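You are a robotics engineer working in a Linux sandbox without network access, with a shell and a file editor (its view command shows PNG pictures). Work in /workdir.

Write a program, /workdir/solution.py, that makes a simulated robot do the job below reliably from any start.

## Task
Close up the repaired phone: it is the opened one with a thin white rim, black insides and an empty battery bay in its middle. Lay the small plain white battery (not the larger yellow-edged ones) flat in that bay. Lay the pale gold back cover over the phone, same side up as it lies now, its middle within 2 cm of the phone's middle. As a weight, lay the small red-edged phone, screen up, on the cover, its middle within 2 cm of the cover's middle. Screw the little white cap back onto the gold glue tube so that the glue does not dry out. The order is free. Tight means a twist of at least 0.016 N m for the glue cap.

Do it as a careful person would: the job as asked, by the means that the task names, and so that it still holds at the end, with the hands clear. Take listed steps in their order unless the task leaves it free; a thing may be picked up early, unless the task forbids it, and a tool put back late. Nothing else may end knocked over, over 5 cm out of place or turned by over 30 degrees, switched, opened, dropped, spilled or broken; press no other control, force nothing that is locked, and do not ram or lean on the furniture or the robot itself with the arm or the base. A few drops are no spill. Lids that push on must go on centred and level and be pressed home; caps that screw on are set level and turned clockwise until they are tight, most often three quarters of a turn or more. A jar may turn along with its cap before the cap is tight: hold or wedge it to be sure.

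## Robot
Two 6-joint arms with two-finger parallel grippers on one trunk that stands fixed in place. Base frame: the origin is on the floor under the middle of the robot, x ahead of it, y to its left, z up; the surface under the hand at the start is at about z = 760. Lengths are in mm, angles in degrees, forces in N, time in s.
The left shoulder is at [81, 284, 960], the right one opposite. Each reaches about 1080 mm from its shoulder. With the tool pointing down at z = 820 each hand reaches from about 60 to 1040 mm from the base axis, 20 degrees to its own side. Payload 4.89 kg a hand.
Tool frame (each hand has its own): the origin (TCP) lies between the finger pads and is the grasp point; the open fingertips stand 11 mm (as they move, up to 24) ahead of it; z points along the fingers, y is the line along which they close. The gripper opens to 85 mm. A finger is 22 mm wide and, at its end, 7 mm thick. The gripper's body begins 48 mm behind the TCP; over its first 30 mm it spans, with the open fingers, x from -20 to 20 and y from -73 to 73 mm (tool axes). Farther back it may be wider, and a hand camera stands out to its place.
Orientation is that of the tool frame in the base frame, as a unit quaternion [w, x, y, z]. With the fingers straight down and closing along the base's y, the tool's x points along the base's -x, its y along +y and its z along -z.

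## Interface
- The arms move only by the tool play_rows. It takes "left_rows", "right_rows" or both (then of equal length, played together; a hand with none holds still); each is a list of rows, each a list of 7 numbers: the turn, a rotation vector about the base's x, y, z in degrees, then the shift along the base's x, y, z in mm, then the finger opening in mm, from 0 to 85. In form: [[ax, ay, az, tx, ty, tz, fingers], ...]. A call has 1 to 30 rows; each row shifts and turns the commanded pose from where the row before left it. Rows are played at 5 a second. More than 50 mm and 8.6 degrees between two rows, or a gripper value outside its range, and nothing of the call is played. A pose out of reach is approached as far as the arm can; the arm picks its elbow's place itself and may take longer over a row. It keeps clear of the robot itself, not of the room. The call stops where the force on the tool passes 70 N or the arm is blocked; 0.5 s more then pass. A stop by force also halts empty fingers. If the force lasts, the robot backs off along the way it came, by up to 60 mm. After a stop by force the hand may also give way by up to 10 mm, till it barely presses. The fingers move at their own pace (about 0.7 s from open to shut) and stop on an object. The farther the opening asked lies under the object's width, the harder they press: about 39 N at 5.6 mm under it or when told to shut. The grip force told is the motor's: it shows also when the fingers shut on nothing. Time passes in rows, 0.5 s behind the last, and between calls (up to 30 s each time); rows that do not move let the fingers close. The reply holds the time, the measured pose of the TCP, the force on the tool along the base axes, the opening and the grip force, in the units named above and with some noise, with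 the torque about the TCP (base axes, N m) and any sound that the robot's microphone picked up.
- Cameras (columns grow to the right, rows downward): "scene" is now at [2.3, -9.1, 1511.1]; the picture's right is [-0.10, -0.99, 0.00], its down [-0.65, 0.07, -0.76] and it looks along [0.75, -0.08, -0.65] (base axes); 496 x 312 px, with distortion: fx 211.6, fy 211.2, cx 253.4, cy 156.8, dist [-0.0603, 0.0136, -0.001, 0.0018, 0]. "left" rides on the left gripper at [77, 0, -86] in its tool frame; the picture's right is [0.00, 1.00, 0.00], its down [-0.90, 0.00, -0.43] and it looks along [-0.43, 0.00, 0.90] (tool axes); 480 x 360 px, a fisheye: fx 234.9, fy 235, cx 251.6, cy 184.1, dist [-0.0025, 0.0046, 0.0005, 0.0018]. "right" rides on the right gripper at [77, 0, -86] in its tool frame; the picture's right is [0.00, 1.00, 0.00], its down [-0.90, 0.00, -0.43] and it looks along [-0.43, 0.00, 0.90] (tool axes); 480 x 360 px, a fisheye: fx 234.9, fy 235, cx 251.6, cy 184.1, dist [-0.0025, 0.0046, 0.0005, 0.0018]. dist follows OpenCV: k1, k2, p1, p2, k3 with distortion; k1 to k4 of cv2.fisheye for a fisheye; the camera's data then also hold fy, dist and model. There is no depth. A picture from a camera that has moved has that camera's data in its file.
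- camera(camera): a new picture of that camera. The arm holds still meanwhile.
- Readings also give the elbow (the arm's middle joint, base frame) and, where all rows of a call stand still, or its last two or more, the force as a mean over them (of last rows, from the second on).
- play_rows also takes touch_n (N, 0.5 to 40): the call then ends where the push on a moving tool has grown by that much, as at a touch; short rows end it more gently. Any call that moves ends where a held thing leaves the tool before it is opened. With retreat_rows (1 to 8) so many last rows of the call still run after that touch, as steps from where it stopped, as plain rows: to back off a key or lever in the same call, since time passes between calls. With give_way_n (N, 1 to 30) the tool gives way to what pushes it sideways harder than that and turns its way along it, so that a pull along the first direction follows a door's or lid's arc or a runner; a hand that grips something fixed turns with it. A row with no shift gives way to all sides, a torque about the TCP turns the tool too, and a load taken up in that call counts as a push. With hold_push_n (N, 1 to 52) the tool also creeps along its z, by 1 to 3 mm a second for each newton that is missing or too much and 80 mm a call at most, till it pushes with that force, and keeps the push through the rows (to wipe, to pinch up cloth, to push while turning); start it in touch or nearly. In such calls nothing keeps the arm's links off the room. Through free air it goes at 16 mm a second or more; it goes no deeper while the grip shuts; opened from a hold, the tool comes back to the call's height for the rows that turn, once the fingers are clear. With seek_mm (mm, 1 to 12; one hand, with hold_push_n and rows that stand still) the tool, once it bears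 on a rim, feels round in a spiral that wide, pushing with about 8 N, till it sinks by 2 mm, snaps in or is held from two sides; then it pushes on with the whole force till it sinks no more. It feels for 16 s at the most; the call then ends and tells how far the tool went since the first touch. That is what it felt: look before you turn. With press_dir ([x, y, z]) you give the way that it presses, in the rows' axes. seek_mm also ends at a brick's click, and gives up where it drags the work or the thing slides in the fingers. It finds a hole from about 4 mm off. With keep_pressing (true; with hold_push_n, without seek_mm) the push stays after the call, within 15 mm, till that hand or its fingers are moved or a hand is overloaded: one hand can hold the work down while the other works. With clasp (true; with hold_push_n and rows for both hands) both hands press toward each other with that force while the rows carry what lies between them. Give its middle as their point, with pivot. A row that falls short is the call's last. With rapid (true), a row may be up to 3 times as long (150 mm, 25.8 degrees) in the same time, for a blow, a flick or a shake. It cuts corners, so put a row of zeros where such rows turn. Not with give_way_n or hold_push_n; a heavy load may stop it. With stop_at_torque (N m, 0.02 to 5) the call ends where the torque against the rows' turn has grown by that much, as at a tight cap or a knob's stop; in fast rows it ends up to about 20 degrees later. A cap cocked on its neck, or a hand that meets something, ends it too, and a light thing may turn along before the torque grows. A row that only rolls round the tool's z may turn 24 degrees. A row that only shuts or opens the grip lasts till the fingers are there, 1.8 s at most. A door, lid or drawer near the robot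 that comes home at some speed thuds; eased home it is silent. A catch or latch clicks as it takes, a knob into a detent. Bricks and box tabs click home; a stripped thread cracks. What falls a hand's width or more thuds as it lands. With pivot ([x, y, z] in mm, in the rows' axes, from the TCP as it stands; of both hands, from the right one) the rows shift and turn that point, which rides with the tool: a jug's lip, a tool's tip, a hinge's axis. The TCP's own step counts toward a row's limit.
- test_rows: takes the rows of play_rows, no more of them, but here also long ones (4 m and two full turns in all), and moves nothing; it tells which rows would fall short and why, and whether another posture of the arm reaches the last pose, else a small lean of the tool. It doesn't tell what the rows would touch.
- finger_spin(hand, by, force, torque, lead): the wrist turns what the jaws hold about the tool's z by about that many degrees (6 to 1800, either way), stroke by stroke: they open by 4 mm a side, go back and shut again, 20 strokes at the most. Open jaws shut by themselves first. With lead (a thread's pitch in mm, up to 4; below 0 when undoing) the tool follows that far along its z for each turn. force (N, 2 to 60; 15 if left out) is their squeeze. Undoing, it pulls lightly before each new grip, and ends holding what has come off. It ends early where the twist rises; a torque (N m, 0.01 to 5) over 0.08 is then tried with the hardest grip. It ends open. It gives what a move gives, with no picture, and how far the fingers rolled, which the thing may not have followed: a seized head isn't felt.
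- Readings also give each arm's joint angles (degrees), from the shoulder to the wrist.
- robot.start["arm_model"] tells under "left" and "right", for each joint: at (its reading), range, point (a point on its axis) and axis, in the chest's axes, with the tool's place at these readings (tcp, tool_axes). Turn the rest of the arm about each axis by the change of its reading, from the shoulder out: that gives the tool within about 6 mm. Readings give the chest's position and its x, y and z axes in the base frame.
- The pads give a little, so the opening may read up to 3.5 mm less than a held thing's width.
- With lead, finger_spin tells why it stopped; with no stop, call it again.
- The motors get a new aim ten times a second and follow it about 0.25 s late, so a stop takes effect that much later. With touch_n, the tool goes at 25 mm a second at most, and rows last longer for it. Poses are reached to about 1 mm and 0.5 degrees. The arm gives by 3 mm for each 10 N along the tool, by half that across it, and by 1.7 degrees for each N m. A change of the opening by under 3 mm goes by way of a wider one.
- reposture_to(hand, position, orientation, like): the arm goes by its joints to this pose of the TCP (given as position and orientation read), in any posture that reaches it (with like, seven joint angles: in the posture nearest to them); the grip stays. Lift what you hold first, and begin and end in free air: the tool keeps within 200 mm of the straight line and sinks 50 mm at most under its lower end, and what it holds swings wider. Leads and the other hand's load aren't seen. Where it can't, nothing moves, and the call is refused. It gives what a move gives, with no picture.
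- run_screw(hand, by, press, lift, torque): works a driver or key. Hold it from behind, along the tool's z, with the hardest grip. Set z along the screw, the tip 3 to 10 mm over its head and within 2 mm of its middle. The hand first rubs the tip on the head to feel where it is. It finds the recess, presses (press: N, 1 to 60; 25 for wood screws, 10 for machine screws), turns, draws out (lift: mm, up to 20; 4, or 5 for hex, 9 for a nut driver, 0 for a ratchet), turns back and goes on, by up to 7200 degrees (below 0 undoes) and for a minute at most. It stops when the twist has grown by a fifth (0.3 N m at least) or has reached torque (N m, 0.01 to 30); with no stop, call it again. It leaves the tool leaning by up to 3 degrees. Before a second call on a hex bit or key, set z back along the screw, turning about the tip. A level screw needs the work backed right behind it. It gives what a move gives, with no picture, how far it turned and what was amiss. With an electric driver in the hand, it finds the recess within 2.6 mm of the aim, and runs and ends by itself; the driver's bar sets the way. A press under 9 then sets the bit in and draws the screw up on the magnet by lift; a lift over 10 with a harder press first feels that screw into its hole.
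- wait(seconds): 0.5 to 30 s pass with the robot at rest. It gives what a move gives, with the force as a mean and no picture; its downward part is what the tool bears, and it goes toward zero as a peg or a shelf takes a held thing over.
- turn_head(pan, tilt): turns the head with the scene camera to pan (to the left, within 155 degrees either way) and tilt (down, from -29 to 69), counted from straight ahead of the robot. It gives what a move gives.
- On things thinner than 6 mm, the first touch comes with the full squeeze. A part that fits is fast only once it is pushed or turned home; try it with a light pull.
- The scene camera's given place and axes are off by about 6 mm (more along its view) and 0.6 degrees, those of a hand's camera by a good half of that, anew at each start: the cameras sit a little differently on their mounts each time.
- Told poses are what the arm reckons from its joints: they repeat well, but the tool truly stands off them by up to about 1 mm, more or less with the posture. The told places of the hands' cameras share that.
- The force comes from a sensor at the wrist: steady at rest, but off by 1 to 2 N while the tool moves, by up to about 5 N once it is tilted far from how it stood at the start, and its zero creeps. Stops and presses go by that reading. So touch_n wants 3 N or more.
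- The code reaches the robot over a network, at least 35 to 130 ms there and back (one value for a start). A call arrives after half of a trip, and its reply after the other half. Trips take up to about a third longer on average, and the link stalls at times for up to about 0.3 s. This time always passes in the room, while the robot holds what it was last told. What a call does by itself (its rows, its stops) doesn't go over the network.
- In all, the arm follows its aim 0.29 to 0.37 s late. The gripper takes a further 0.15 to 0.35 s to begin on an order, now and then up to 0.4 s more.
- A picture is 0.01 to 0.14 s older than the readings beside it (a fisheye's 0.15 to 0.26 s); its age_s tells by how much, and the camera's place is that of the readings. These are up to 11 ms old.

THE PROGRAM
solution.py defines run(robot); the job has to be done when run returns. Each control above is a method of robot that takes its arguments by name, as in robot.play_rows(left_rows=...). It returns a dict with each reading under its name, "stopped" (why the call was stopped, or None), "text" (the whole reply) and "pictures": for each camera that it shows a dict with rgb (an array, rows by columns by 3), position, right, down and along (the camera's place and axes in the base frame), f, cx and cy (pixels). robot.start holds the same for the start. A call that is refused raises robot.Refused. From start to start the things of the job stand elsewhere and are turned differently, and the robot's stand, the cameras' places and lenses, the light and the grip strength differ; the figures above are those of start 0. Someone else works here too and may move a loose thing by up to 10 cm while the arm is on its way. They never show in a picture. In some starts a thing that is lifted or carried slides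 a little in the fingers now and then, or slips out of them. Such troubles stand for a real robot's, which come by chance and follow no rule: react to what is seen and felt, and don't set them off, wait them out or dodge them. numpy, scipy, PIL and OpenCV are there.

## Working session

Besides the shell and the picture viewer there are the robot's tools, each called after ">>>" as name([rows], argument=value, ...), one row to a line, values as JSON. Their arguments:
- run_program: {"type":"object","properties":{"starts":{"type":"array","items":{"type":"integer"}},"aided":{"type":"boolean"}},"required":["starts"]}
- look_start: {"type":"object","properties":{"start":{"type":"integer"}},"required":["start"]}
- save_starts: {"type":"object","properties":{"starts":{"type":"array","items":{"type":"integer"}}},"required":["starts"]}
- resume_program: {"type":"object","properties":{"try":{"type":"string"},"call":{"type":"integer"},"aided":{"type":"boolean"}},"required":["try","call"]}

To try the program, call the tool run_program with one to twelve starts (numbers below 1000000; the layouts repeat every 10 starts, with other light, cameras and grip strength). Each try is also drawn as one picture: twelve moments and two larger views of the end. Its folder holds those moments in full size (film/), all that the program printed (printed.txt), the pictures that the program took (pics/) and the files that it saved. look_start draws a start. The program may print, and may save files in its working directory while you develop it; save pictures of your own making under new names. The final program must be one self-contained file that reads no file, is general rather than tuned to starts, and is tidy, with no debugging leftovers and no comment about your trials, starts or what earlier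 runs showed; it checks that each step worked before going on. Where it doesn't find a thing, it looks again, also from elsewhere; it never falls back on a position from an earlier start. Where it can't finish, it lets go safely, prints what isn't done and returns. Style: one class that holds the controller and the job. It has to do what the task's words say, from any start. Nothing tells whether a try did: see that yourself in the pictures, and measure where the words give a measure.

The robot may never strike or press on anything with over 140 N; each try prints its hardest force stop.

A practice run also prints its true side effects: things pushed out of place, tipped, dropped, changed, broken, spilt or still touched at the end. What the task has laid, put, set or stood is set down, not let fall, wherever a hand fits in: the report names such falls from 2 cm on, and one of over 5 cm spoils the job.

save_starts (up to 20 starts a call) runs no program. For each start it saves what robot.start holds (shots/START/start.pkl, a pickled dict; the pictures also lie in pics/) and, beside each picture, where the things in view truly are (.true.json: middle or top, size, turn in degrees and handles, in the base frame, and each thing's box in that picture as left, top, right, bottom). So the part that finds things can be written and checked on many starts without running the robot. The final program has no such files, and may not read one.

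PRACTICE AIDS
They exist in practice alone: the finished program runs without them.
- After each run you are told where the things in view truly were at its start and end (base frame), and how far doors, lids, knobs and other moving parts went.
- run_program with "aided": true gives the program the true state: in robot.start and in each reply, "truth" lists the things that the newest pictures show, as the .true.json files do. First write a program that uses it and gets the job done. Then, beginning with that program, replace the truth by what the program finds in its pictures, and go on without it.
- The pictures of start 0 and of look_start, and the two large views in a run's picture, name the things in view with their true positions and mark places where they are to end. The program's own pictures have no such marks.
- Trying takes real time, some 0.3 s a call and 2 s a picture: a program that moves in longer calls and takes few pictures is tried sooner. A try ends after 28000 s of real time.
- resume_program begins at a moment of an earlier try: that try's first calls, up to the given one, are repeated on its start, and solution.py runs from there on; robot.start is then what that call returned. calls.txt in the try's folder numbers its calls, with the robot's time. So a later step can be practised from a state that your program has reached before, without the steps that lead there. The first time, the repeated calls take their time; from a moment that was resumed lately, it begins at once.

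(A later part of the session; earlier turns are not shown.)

View /workdir/dev/v.png

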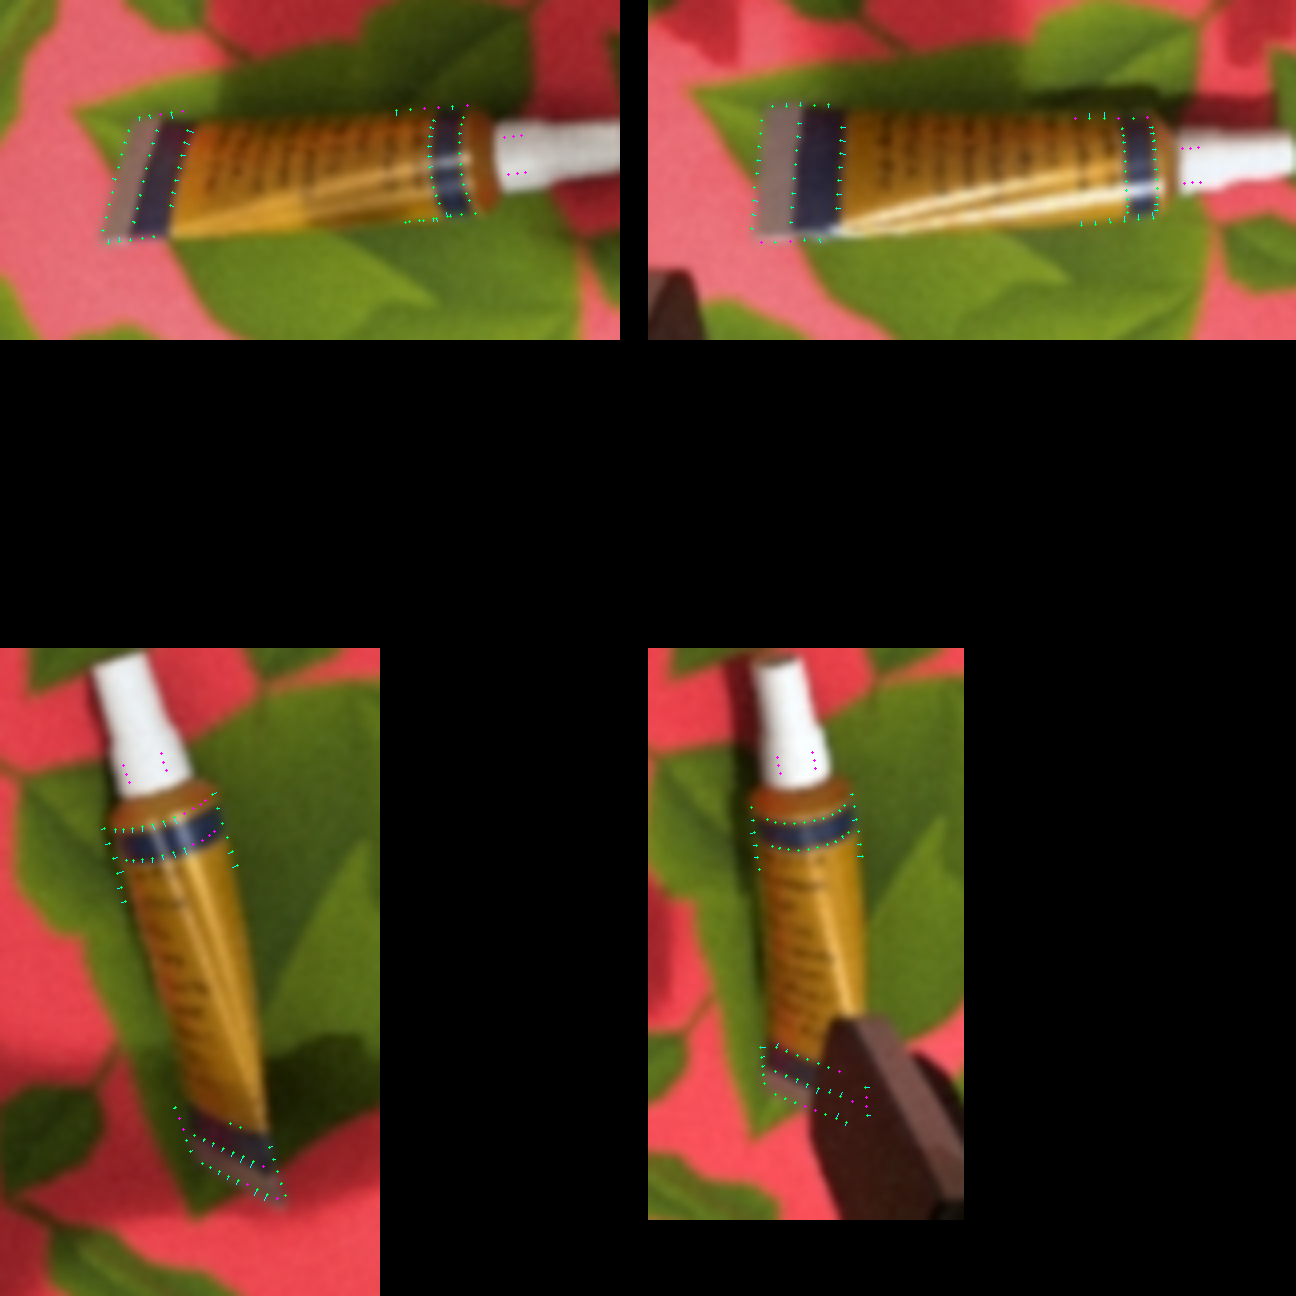

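```bash
cd /workdir; ls; wc src/*.py; cat src/p1.py
```

```text
dev
pics
runs
shots
solution.py
src
start0
  596  3934 28441 src/p1.py
  938  5591 46623 src/p2.py
 1534  9525 75064 total
"""Close up the repaired phone and screw the cap back onto the glue tube.

Lengths are in mm and angles in degrees. A pose is a 4 x 4 matrix in the base frame. A thing's own
frame has its origin under its middle, x along its length and z up as it normally lies.
"""
from collections import Counter, namedtuple
from itertools import product
from operator import itemgetter

import cv2
import numpy as np
from scipy.optimize import least_squares
from scipy.spatial.transform import Rotation

AHEAD, UP = np.array([1.0, 0.0, 0.0]), np.array([0.0, 0.0, 1.0])
CAMERA_AT, CAMERA_ALONG = np.array([77.0, 0.0, -86.0]), np.array([-0.43, 0.0, 0.903])  # in the tool frame
SCORE = itemgetter(0)  # of a pair of a score and what has earned it


# ---------------------------------------------------------------------------------------- poses

def pose(at=(0, 0, 0), yaw=0.0, pitch=0.0, roll=0.0):
    out = np.eye(4)
    out[:3, :3] = Rotation.from_euler('ZYX', [yaw, pitch, roll], degrees=True).as_matrix()
    out[:3, 3] = at
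    return out


def downward(at, yaw=0.0, pitch=0.0):
    """A tool pose with the fingers down. At yaw 0 the camera is on the robot's side."""
    return pose(at, yaw, 180.0 + pitch)


def shifted(frame, by):
    return pose(by) @ frame


def apply(frame, points):
    return np.asarray(points, float) @ frame[:3, :3].T + frame[:3, 3]


def relative(frame, other):
    return np.linalg.inv(frame) @ other


def heading(vector):
    return float(np.degrees(np.arctan2(vector[1], vector[0])))


def wrap(angle):
    return (angle + 180.0) % 360.0 - 180.0


def angle_between(a, b):
    return float(np.degrees(np.arccos(np.clip(np.dot(a, b), -1.0, 1.0))))


def tilt(frame):
    return angle_between(frame[:3, 2], UP)


def apart(a, b):
    """Level distance between the origins of two poses."""
    return float(np.linalg.norm(a[:2, 3] - b[:2, 3]))


def levelled(frame):
    return pose(frame[:3, 3], heading(frame[:3, 0]))


def unit(vectors):
    return vectors / (np.linalg.norm(vectors, axis=-1, keepdims=True) + 1e-9)


def fingertip(opening):
    """How far the fingertips stand ahead of the TCP: they swing on links of 57 mm."""
    return np.sqrt(57.0 ** 2 - (opening / 2 - 6.0) ** 2) - 33.0


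# --------------------------------------------------------------------- what the things look like

# Colour classes as ranges of lightness, red less green, and green less blue (see colour_map).
COLOURS = {
    'white': ((125, 999), (-8, 11), (-12, 6)),
    'beige': ((85, 999), (0, 22), (5, 25)),
    'pale': ((85, 999), (-4, 22), (-4, 25)),
    'dark': ((0, 100), (-12, 24), (-16, 20)),
    'grey': ((0, 999), (-10, 22), (-14, 18)),
    'gold': ((45, 999), (3, 70), (22, 115)),
    'blue': ((20, 150), (-14, 22), (-60, -7)),
    'reddish': ((20, 999), (24, 999), (-60, 110)),
    'red': ((30, 999), (85, 999), (-45, 15)),
}

# How red, green and blue change across an edge, outward. ANY stands for an unknown background.
ANY = (0.0, 0.0, 0.0)
LIGHTER, DARKER = (0.58, 0.58, 0.58), (-0.58, -0.58, -0.58)
YELLOWER, BLUER = (0.5, 0.3, -0.8), (-0.5, -0.3, 0.8)
REDDER, PALER = (0.82, -0.41, -0.41), (0.3, 0.5, 0.8)

# An edge point shows while the cosine between its `facing` and the way to the camera is in range.
ALWAYS, FACING, SQUARELY, GRAZING, AVERTED = (-2, 2), (0, 2), (0.45, 2), (-0.1, 0.1), (-2, 0)

# lies: the ways in which it can rest, each as its pose on a surface and the colour zones on show;
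# hollow: the middle, the half sizes and the depth of a recess in its top.
Thing = namedtuple('Thing', 'name size lies edges hollow', defaults=[((0, 0), (0, 0), 0)])


def zone(colour, z, *boxes):
    """Sample points of one colour, in boxes (x0, x1, y0, y1) at height z."""
    def spread(low, high):
        return np.linspace(low, high, int(min(5, 1 + (high - low) // 3)))
    return colour, np.array([(x, y, z) for x0, x1, y0, y1 in boxes
                             for x in spread(x0, x1) for y in spread(y0, y1)], float)


def frame_boxes(x, y):
    return (-x, x, y, y), (-x, x, -y, -y), (x, x, -y, y), (-x, -x, -y, y)


def edge_rows(points, tangent, outward, facing, shown, change):
    """Edge points, one row each: place, tangent, outward, facing, range shown, colour change, reach."""
    parts = (points, tangent, outward, facing, shown, change, [np.inf])
    return np.hstack([np.broadcast_to(p, (len(points), np.shape(p)[-1])) for p in parts])


def faint(edges):
    """Edges beside a stronger one: they are sought only once the pose is nearly known."""
    return np.column_stack([edges[:, :-1], np.full(len(edges), 1.5)])


def line(a, b, change, shown=ALWAYS, facing=None):
    """An edge from a to b; outward is to the right of that way."""
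    a, b = np.array(a, float), np.array(b, float)
    count = max(3, int(np.linalg.norm(b - a) / 2.5))
    along = unit(b - a)
    outward = unit(np.cross(along, UP))
    points = a + np.outer((np.arange(count) + 0.5) / count, b - a)
    return edge_rows(points, along, outward, outward if facing is None else facing, shown, change)


def box(x0, x1, y0, y1, z, change, shown=ALWAYS, corner=1.0):
    c = corner
    return np.vstack([line((x0 + c, y0, z), (x1 - c, y0, z), change, shown),
                      line((x1, y0 + c, z), (x1, y1 - c, z), change, shown),
                      line((x1 - c, y1, z), (x0 + c, y1, z), change, shown),
                      line((x0, y1 - c, z), (x0, y0 + c, z), change, shown)])


def spokes(axis, count):
    first = unit(np.cross(axis, (0.0, 1.0, 0.0)))
    turn = np.arange(count)[:, None] * 2 * np.pi / count
    return np.cos(turn) * first + np.sin(turn) * np.cross(axis, first)


def ring(centre, radius, change, shown=ALWAYS, facing=None, count=24):
    """A level round edge; outward is away from its middle."""
    out = spokes(UP, count)
    return edge_rows(centre + radius * out, np.cross(UP, out), out, out if facing is None else facing,
                     shown, change)


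def band(centre, radius, change, axis):
    """The border of a band round a cylinder; outward is along the axis."""
    out = spokes(axis, 32)
    return edge_rows(centre + radius * out, np.cross(axis, out), axis, out, SQUARELY, change)


def flanks(a, b, radius_a, radius_b, change):
    """The outline of a cone between two points of its axis."""
    a, b = np.array(a, float), np.array(b, float)
    out = spokes(unit(b - a), 32)
    ends = a + radius_a * out, b + radius_b * out
    along = unit(ends[1] - ends[0])
    facing = unit(out - along * np.sum(out * along, axis=1, keepdims=True))
    shares = np.linspace(0, 1, max(3, int(np.linalg.norm(b - a) / 2)))
    return np.vstack([edge_rows(ends[0] + s * (ends[1] - ends[0]), along, out, facing, GRAZING, change)
                      for s in shares])


BATTERY = Thing('battery', (64, 58, 4), [(pose(), [
    zone('white', 4, (-27, 22, -24, 24)),
    zone('gold', 4, (29.5, 29.5, -14, 25)),
    zone('white', 4, (-28, -28, -25, 25), (-28, 22, -25, -25), (-28, 22, 25, 25)),
    zone('edge', 4, *frame_boxes(32, 29)),
])], np.vstack([
    box(-32, 31.6, -28.8, 28.8, 4, ANY, AVERTED), box(-32, 31.4, -28.8, 28.8, 0, ANY, FACING),
    line((27.7, -26, 4), (27.7, 26, 4), YELLOWER),
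]))

COVER = Thing('back cover', (140, 73, 6), [(pose(), [
    zone('pale', 1, (-30, 16, -26, 26)),
    zone('dark', 1, (-55.5, -55.5, -16, 16)),
    zone('beige', 1, (24, 50, -27, 27), (-47, -39, -27, 27), (62, 62, -8, 27)),
    zone('edge', 6, *frame_boxes(70, 36.5)),
])], np.vstack([
    box(-70, 70, -36.5, 36.5, 3, ANY, FACING, 9), faint(box(-70, 70, -36.5, 36.5, 6, ANY, AVERTED, 9)),
    box(-67.7, 67.7, -34.2, 34.2, 2.5, DARKER, (-2, -0.14), 9), box(-59.4, -52, -21.4, 21.4, 1, LIGHTER),
    ring((58.5, -19.5, 1), 4, ANY, count=12),
]), ((0, 0), (67.7, 34.2), 5))

RED_PHONE = Thing('red phone', (114, 62, 10), [(pose(), [
    zone('grey', 10, (-48, 48, -23, 23)),
    zone('dark', 10, *frame_boxes(50, 24.5)),
    zone('reddish', 10, *frame_boxes(57, 31)),
    zone('edge', 10, *frame_boxes(55, 29)),
])], np.vstack([
    box(-55, 55, -29, 29, 10, REDDER), faint(box(-43.5, 47, -25.3, 25.3, 10, DARKER)),
    faint(line((49.6, -5, 10), (49.6, 5, 10), LIGHTER)), faint(line((51.8, -5, 10), (51.8, 5, 10), DARKER)),
]))

OPENED_PHONE = Thing('opened phone', (148, 75, 7), [(pose(), [
    zone('grey', 7, (-48, 4, 0, 18)),
    zone('dark', 7, (19, 31, -28, 28), (36, 56, -26, -13), (36, 48, 13, 28)),
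    zone('beige', 7, (42, 48, -2, 4)),
    zone('dark', 7, (-68, -57, -25, 2)),
    zone('edge', 7, *frame_boxes(72, 35.5)),
])], np.vstack([
    line((18, -35.3, 7), (64, -35.3, 7), LIGHTER), line((64, 35.3, 7), (18, 35.3, 7), LIGHTER),
    line((-66, -35.3, 7), (-54, -35.3, 7), LIGHTER), line((-54, 35.3, 7), (-66, 35.3, 7), LIGHTER),
    line((72, -27, 7), (72, 27, 7), LIGHTER), line((-52.5, -33, 7), (-52.5, 33, 7), LIGHTER),
    box(-68, -57, 7.5, 22.5, 7, DARKER), ring((45, 0.7, 7), 8, DARKER, count=12),
]), ((-18.8, -1), (34, 32), 3))

TUBE = Thing('glue tube', (94, 24, 18), [(pose(), [
    zone('blue', 2.5, (-34.5, -34.5, -9, 9)),
    zone('white', 1.5, (-43, -43, -9, 9)),
    zone('gold', 5, (-27, -27, -9, 9)),
    zone('pale', 15, (-10, 14, -5.5, -5.5), (-10, 14, 5.5, 5.5)),
    zone('blue', 16.5, (23, 23, -5, 5)),
]), (pose((0, 0, 14), pitch=-8, roll=180), [
    zone('blue', 0, (-34.5, -34.5, -9, 9)),
    zone('white', 0, (-43, -43, -9, 9)),
    zone('gold', 0, (-26, 14, -6, 6)),
    zone('blue', 1, (23, 23, -5, 5)),
])], np.vstack([
    line((-46.7, 12, 1), (-46.7, -12, 1), ANY), line((-39.1, -11, 1), (-39.1, 11, 1), DARKER),
    line((-46, -13.4, 1), (-32, -13, 1), ANY), line((-32, 13, 1), (-46, 13.4, 1), ANY),
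    line((-30.2, -9, 3.3), (-30.2, 9, 3.3), YELLOWER, SQUARELY, UP),
    line((-30.2, -9, 0), (-30.2, 9, 0), YELLOWER, SQUARELY, -UP),
    line((-23.8, -6, 6.6), (-23.8, 6, 6.6), PALER, SQUARELY, UP),
    line((-5, 7.6, 12.8), (16, 7, 14.3), PALER, SQUARELY, (0, 0.5, 0.87)),
    line((16, -7, 14.3), (-5, -7.6, 12.8), PALER, SQUARELY, (0, -0.5, 0.87)),
    band((20.4, 0, 9), 8.8, BLUER, AHEAD), band((25.7, 0, 9), 8.8, YELLOWER, AHEAD),
    flanks((12, 0, 9), (25, 0, 9), 9.7, 9.1, ANY), flanks((31, 0, 9), (34, 0, 9), 3.1, 3.1, LIGHTER),
]))

# The tube's shoulder and neck as seen from its tip. The origin is where the cap's rim comes to rest.
NOZZLE = Thing('nozzle', (19, 19, 17), [], np.vstack([
    ring((0, 0, -3.7), 9.1, ANY, count=32),
    ring((0, 0, 0.5), 3.2, LIGHTER, FACING), ring((0, 0, 4), 3.2, LIGHTER, AVERTED),
]))

CAP = Thing('glue cap', (12, 12, 21), [(pose(), [
    zone('white', 21, (-1.5, 1.5, -1.5, 1.5)),
    zone('vivid', 21, *frame_boxes(21, 21)),
    zone('edge', 21, *frame_boxes(4.2, 4.2)),
]), (pose((-10, 0, 6), pitch=93.4), [
    ('white', np.array([(-4, y, z) for y in (-1.5, 1.5) for z in (3, 8, 13, 18)], float)),
    ('vivid', np.array([(0, y, z) for y in (-11, 11) for z in (0, 7, 14, 21)], float)),
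    ('vivid', np.array([(0, y, z) for y in (-4, 0, 4) for z in (-7, 28)], float)),
    ('edge', np.array([(0, y, z) for y in (-5.5, 5.5) for z in (3, 8, 13, 18)], float)),
])], np.vstack([
    ring((0, 0, 21), 4.2, DARKER, SQUARELY, UP), ring((0, 0, 21), 4.2, ANY, FACING),
    ring((0, 0, 0), 6, ANY, FACING),
    flanks((0, 0, 1), (0, 0, 8), 6, 5.7, ANY), flanks((0, 0, 13), (0, 0, 20), 4.6, 4.2, ANY),
]))

CAP_ON_TUBE = CAP._replace(lies=[(pose(), [zone('pale', z, (-2.5, 2.5, -2.5, 2.5)) for z in (3, 11, 19)])])


# ------------------------------------------------------------------------------------- pictures

# rgb and colour: the picture; eye: the camera's true pose; lens: focal lengths, centre, distortion;
# tool: the pose of the hand that carries the camera.
View = namedtuple('View', 'rgb colour eye lens tool opening')


def colour_map(rgb):
    total = rgb.sum(axis=2) + 30.0
    return np.dstack([rgb.mean(axis=2), 300 * (rgb[..., 0] - rgb[..., 1]) / total,
                      300 * (rgb[..., 1] - rgb[..., 2]) / total])


def make_view(picture, tool, opening):
    eye = np.eye(4)
    axes = np.array([picture['right'], picture['down'], picture['along']], float).T
    eye[:3, :3] = Rotation.from_matrix(axes).as_matrix()
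    eye[:3, 3] = picture['position']
    lens = (np.array([picture['f'], picture['fy']]), np.array([picture['cx'], picture['cy']]),
            np.r_[np.asarray(picture['dist'], float)[3::-1], 1.0])
    rgb = cv2.GaussianBlur(np.asarray(picture['rgb'], np.float32), (0, 0), 0.6)
    return View(rgb, colour_map(rgb), eye, lens, tool, opening)


def nudge(six):
    """The pose for a shift and a rotation vector."""
    out = np.eye(4)
    out[:3, :3] = Rotation.from_rotvec(six[3:6], degrees=True).as_matrix()
    out[:3, 3] = six[:3]
    return out


def project(view, points):
    focal, centre, bend = view.lens
    q = (points - view.eye[:3, 3]) @ view.eye[:3, :3]
    off = np.hypot(q[..., 0], q[..., 1]) + 1e-9
    angle = np.arctan2(off, q[..., 2])
    return q[..., :2] * (angle * np.polyval(bend, angle ** 2) / off)[..., None] * focal + centre


def on_level(view, pixels, z):
    """Where the rays through these pixels meet the height z."""
    focal, centre, bend = view.lens
    flat = (pixels - centre) / focal
    angle = bent = np.linalg.norm(flat, axis=-1, keepdims=True)
    for _ in range(5):
        angle = bent / np.polyval(bend, angle ** 2)
    rays = np.concatenate([unit(flat) * np.sin(angle), np.cos(angle)], axis=-1) @ view.eye[:3, :3].T
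    return view.eye[:3, 3] + rays * ((z - view.eye[2, 3]) / rays[..., 2:])


def sample(image, pixels):
    grid = np.asarray(pixels, np.float32)
    grid = grid if grid.ndim == 3 else grid[None]
    out = cv2.remap(image, grid[..., 0], grid[..., 1], cv2.INTER_LINEAR, borderMode=cv2.BORDER_REPLICATE)
    return out if np.ndim(pixels) == 3 else out[0]


def in_sight(view, points, covers=()):
    """Which points are in the picture and hidden neither by the hand nor by (thing, pose) covers."""
    pixels = project(view, points)
    rows, columns = view.rgb.shape[:2]
    seen = ((pixels > 3) & (pixels < (columns - 4, rows - 4))).all(axis=-1)
    seen &= np.linalg.norm(pixels - view.lens[1], axis=-1) < 0.99 * view.lens[0][0]

    def crossings(frame, axis, value):
        back = np.linalg.inv(frame)
        eye, local = apply(back, view.eye[:3, 3]), apply(back, points)
        share = (value - eye[axis]) / (local[..., axis] - eye[axis] + 1e-9)
        return eye + share[..., None] * (local - eye), (share > 0) & (share < 1)

    for x in (11.0, -11.0):
        hit, before = crossings(view.tool, 0, x)
        finger = (hit[..., 2] < fingertip(view.opening) + 1) & (np.abs(hit[..., 1]) > view.opening / 2 + 0.5)
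        seen &= ~(before & (finger | (hit[..., 2] < -48)))
    for thing, frame in covers:
        for z in (0.0, thing.size[2]):
            hit, before = crossings(frame, 2, z)
            seen &= ~(before & (np.abs(hit[..., :2]) < np.array(thing.size[:2]) / 2 + 2).all(axis=-1))
    return seen


def plan_grid(centre, z, reach, step):
    """A square of points at height z; rows run along the base's x and columns along its y."""
    span = np.arange(-reach, reach + step / 2, step)
    x, y = np.meshgrid(centre[0] + span, centre[1] + span, indexing='ij')
    return np.dstack([x, y, np.full_like(x, z)])


def likeness(colour, name):
    """How well pixels of a colour map fit a colour class, from 0 to 1."""
    if name == 'vivid':
        return 1.0 - likeness(colour, 'grey')
    low, high = np.array(COLOURS[name], np.float32).T
    beyond = np.maximum(0, np.maximum(low - colour, colour - high)) / np.float32((25, 5, 4))
    return np.exp(-0.5 * np.sum(beyond ** 2, axis=-1))


def edge_map(rgb):
    """Edge strength from 0 to 1 in a plan of 2 mm to the pixel."""
    slope = np.hypot(cv2.Sobel(rgb, -1, 1, 0), cv2.Sobel(rgb, -1, 0, 1)).max(axis=2) / 8
    return np.clip(cv2.dilate(slope, np.ones((2, 2))) / (0.12 * (rgb.max(axis=2) + 40)), 0, 1)


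def search(view, thing, level, centre, reach, count=4):
    """The poses, resting on `level`, at which the thing's colour zones fit best, with their scores."""
    step, found = 2.0, []
    margin = int((np.hypot(*thing.size[:2]) / 2 + 25) / step)
    for rest, zones in thing.lies:
        zones, maps = [(name, apply(rest, points)) for name, points in zones], []
        for name, points in zones:
            grid = plan_grid(centre, level + points[:, 2].mean(), reach + margin * step, step)
            pixels = project(view, grid)
            fitness = (edge_map(sample(view.rgb, pixels)) if name == 'edge'
                       else likeness(sample(view.colour, pixels), name))
            maps.append(np.where(in_sight(view, grid), fitness, 0.3).astype(np.float32).ravel())
        seeds = np.zeros(grid.shape[:2], bool)
        stride = 1 if thing.size[1] < 30 else 2
        seeds[margin:-margin:stride, margin:-margin:stride] = True
        seeds, rows = np.flatnonzero(seeds & in_sight(view, grid)), []
        for yaw in range(0, 360, 6):
            places, score = seeds, np.ones(len(seeds))
            for (_, points), fitness in zip(zones, maps):
                cells = np.rint(apply(pose(yaw=yaw), points)[:, :2] / step).astype(int)
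                share = fitness[places[:, None] + cells @ (len(grid), 1)].mean(axis=1)
                places, score = places[share > 0.15], (score * share)[share > 0.15]
            rows.append(np.column_stack([score ** (1 / len(zones)), grid.reshape(-1, 3)[places, :2],
                                         np.full(len(score), yaw)]))
        rows = np.vstack(rows)
        for _ in range(count):
            if len(rows) and rows[:, 0].max() > 0.35:
                score, x, y, yaw = rows[rows[:, 0].argmax()]
                found.append((score, pose((x, y, level), yaw) @ rest))
                far = np.hypot(rows[:, 1] - x, rows[:, 2] - y) > max(15, thing.size[1] / 3)
                rows = rows[far | (np.abs(wrap(rows[:, 3] - yaw)) > 40) & (thing is not CAP)]
    return sorted(found, key=SCORE, reverse=True)


def lie_of(thing, frame):
    """The way of resting that is nearest to a pose: its pose on a surface and its colour zones."""
    return max(thing.lies, key=lambda lie: lie[0][2, :3] @ frame[2, :3])


def zone_score(view, thing, frame, covers=()):
    """How well the colours at a pose are the thing's, from 0 to 1."""
    shares = []
    for name, points in lie_of(thing, frame)[1]:
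        points = apply(frame, points)
        seen = in_sight(view, points, covers)
        if name != 'edge' and seen.mean() > 0.4:
            shares.append(likeness(sample(view.colour, project(view, points[seen])), name).mean())
    return float(np.prod(shares) ** (1 / len(shares))) if shares else 0.8


def find_edges(view, edges, frame, covers, reach):
    """Look across each visible model edge for the real one, up to `reach` mm away.

    Gives the model points, their normals and targets in the picture, and the edges' strengths.
    """
    points = apply(frame, edges[:, 0:3])
    tangent, outward, facing = (edges[:, i:i + 3] @ frame[:3, :3].T for i in (3, 6, 9))
    cosine = np.sum(unit(view.eye[:3, 3] - points) * facing, axis=1)
    keep = (cosine >= edges[:, 12]) & (cosine < edges[:, 13]) & (reach <= edges[:, 17])
    keep &= in_sight(view, points, covers)
    if not keep.any():
        return np.zeros((0, 3)), np.zeros((0, 2)), np.zeros((0, 2)), np.zeros(0)
    points, tangent, outward, change = points[keep], tangent[keep], outward[keep], edges[keep, 14:17]
    pixels = project(view, points)
    along = unit(project(view, points + 0.1 * tangent) - pixels)
    normal = along[:, ::-1] * (1, -1)
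    normal *= np.sign(np.sum(normal * (project(view, points + 0.1 * outward) - pixels), axis=1))[:, None]
    width = max(1.5, reach * view.lens[0][0] / np.linalg.norm(points - view.eye[:3, 3], axis=1).mean())
    steps = np.arange(-np.ceil(2 * width) - 3, np.ceil(2 * width) + 4) / 2
    across = pixels[:, None] + steps[None, :, None] * normal[:, None]
    profile = sum(sample(view.rgb, across + k * along[:, None]) for k in (-1, 0, 1)) / 3
    slope, steps = profile[:, 4:] - profile[:, :-4], steps[2:-2]
    slope /= profile.max(axis=(1, 2))[:, None, None] + 40
    response = np.where(change.any(axis=1)[:, None], np.einsum('nsc,nc->ns', slope, change),
                        np.linalg.norm(slope, axis=2))
    before, middle, after = response[:, :-2], response[:, 1:-1], response[:, 2:]
    peaks = np.where((middle >= before) & (middle > after), np.maximum(middle, 0), 0)
    i, k = np.arange(len(points)), (peaks * np.exp(-(steps[1:-1] / width) ** 2)).argmax(axis=1)
    bend = np.minimum(before[i, k] + after[i, k] - 2 * middle[i, k], -1e-6)
    offset = steps[1:-1][k] + np.clip(0.25 * (before[i, k] - after[i, k]) / bend, -0.25, 0.25)
    return edges[keep, 0:3], normal, pixels + offset[:, None] * normal, peaks[i, k]


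def fit(views, thing, guess, slack, covers=(), reach=6.0):
    """Fit a thing's edges to pictures. Gives its pose and the share of its edges that were met.

    `slack` tells how far the guess may be off: three shifts and three turns, in the thing's axes.
    """
    slack, six = np.asarray(slack, float), np.zeros(6)

    def misses(values):
        frame = guess @ nudge(values)
        return np.concatenate([np.sum((project(view, apply(frame, points)) - target) * normal, axis=1)
                               for view, (points, normal, target, _) in zip(views, matches)])

    for within in (reach, reach, 0.6 * reach, 0.4 * reach, 1.2, 1.0):
        matches = [find_edges(view, thing.edges, guess @ nudge(six), covers, within) for view in views]
        strength = np.concatenate([match[3] for match in matches])
        if len(strength) < 12:
            continue
        for _ in range(3):
            miss = misses(six)
            slopes = np.column_stack([(misses(six + 0.01 * axis) - miss) / 0.01 for axis in np.eye(6)])
            weight = np.clip(strength / 0.1, 0, 1) / (1 + (miss / (0.5 * within)) ** 2)
            normal_matrix = slopes.T @ (weight[:, None] * slopes) + np.diag(4 / slack ** 2)
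            six = six - np.linalg.solve(normal_matrix, slopes.T @ (weight * miss) + 4 * six / slack ** 2)
    met = (np.abs(misses(six)) < 0.9) & (strength > 0.03)
    return guess @ nudge(six), met.sum() / max(len(met), 24)


def fit_about(views, thing, guess, slack, spread, covers=()):
    """Like fit, but also from eight starts that lie `spread` away, for a thing that may have shifted."""
    results = [fit(views, thing, guess @ pose((x, y, 0)), slack, covers, 0.7 * spread)
               for x in (0, -spread, spread) for y in (0, -spread, spread)]
    return max(results, key=lambda result: result[1] - 0.01 * apart(result[0], guess))


FLAT = (8, 8, 0.5, 0.3, 0.3, 8)  # the slack for a thing that lies flat at a known height


def recognise(views, thing, guess, levels, support, covers):
    """How well a thing fits close pictures, from 0 to 1, and its best pose there, near a guess.

    It is sought at the given levels. Where it fits about as well lying flat at the height that
    `support` tells for a pose, that is taken.
    """
    def rated(frame, met):
        points = apply(frame, thing.edges[:, :3])
        shown = np.mean([in_sight(view, points, covers).mean() for view in views])
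        colours = np.mean([zone_score(view, thing, frame, covers) for view in views])
        return met * colours * min(1.0, shown / 0.6) * (points[:, 2].min() > min(levels) - 7), frame

    def loose(start):
        slack = (8, 8, 8) + (1 if thing is CAP else 10,) * 3
        return rated(*fit(views, thing, fit(views[:1], thing, start, slack, covers)[0], slack, covers))

    def flat(start):
        rest = lie_of(thing, start)[0]
        ground = start @ np.linalg.inv(rest)
        ground = pose((*ground[:2, 3], support(start)), heading(ground[:3, 0]))
        frame, met = fit(views, thing, ground @ rest, FLAT, covers, 3.0)
        return rated(levelled(frame @ np.linalg.inv(rest)) @ rest, met)

    found = [item for level in levels for item in search(views[0], thing, level, guess[:3, 3], 110, 3)]
    starts = [guess] + [start for _, start in sorted(found, key=SCORE, reverse=True)[:6]]
    score, frame = max(map(loose, starts), key=SCORE)
    flat_score, flat_frame = max(flat(frame), flat(guess), key=SCORE)
    return (flat_score, flat_frame) if flat_score > 0.85 * score else (score, frame)


def cloth_border(view, centre, bearing):
    """The red cloth's straight border at a bearing from a spot: a pose whose x points off it, or None."""
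    grid = apply(pose(centre, bearing), plan_grid((360, 0), 0, 300, 2.0))
    seen, colour = in_sight(view, grid), sample(view.colour, project(view, grid))
    red = seen & (likeness(colour, 'red') > 0.5)
    red &= colour[..., 0] > 0.65 * colour[red, 0].sum() / max(1, red.sum())  # not the curtain's dark hem
    red = cv2.morphologyEx(red.astype(np.uint8), cv2.MORPH_OPEN, np.ones((5, 5)))
    last, columns = len(red) - 1 - red[::-1].argmax(axis=0), np.arange(len(red))
    ends = grid[last, columns][red.any(axis=0) & seen[np.minimum(last + 8, len(red) - 1), columns]]

    def support(border):
        return np.sum(np.exp(-((ends - border[:3, 3]) @ border[:3, 0] / 4) ** 2))

    borders = [pose(end, bearing + turn) for end in ends[::5] for turn in range(-35, 36)]
    return max((border for border in borders if support(border) > 50), key=support, default=None)


def cloth_matches(views, centre, level, within):
    """Pixels that show the same spot of the patterned cloth: rows of view, view, pixel, pixel."""
    grid, half, rows = plan_grid(centre, level, 220, 1.0), 12, []
    plans = [np.ascontiguousarray(sample(view.colour, project(view, grid))[..., 1:]) for view in views]
    wide = half + within
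    free = [cv2.erode(in_sight(view, grid).astype(np.uint8), np.ones((2 * wide + 5,) * 2), borderValue=0)
            for view in views]
    for i, plan in enumerate(plans[:-1]):
        vivid = cv2.blur(np.abs(plan).sum(axis=2), (2 * half + 1,) * 2) > 70
        corners = cv2.goodFeaturesToTrack(plan[..., 0].copy(), 150, 0.02, 12, mask=free[i] & vivid, blockSize=11)
        for c, r in [] if corners is None else corners[:, 0].astype(int):
            patch = plan[r - half:r + half + 1, c - half:c + half + 1]
            for j in (j for j in range(i + 1, len(views)) if free[j][r, c]):
                window = plans[j][r - wide:r + wide + 1, c - wide:c + wide + 1]
                score = cv2.matchTemplate(window, patch, cv2.TM_CCOEFF_NORMED)
                a, b = np.unravel_index(score.argmax(), score.shape)
                if score[a, b] < 0.93 or min(a, b) == 0 or max(a, b) == 2 * within:
                    continue
                s = score[a - 1:a + 2, b - 1:b + 2].astype(float)
                mixed = (s[2, 2] + s[0, 0] - s[0, 2] - s[2, 0]) / 4
                bend = [[s[2, 1] + s[0, 1] - 2 * s[1, 1], mixed], [mixed, s[1, 2] + s[1, 0] - 2 * s[1, 1]]]
                fine = np.linalg.pinv(bend) @ [(s[2, 1] - s[0, 1]) / 2, (s[1, 2] - s[1, 0]) / 2]
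                moved = grid[r, c] + (a - within - fine[0], b - within - fine[1], 0)
                rows.append((i, j, *project(views[i], grid[r, c]), *project(views[j], moved)))
    return np.array(rows).reshape(-1, 6)


def calibrate(views, centre, level, doubt):
    """How a hand camera truly sits on its mount, and the table's height, from views of the cloth.

    `doubt` tells how far the given height may be off. Gives the correction to the told camera
    pose, the height, and how many matches agree with them.
    """
    def corrected(values):
        return [view._replace(eye=view.eye @ nudge(values)) for view in views]

    def height(values):
        return level + doubt * values[6]

    def misses(values):
        spots = np.zeros((2, len(rows), 3))
        for i, view in enumerate(corrected(values)):
            for end in (0, 1):
                mine = rows[:, end] == i
                spots[end, mine] = on_level(view, rows[mine, 2 + 2 * end:4 + 2 * end], height(values))
        return np.r_[(spots[0] - spots[1])[:, :2].ravel(), values / (20, 20, 20, 2, 2, 2, 1)]

    seven = np.zeros(7)
    for within in (16, 4):
        rows = cloth_matches(corrected(seven), centre, height(seven), within)
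        seven = least_squares(misses, seven, loss='soft_l1').x
        seven = least_squares(misses, seven, loss='cauchy', f_scale=0.4).x
    agreed = int(np.sum(np.abs(misses(seven)[:-7]).reshape(-1, 2).max(axis=1, initial=0) < 0.6))
    return nudge(seven), height(seven), agreed
```

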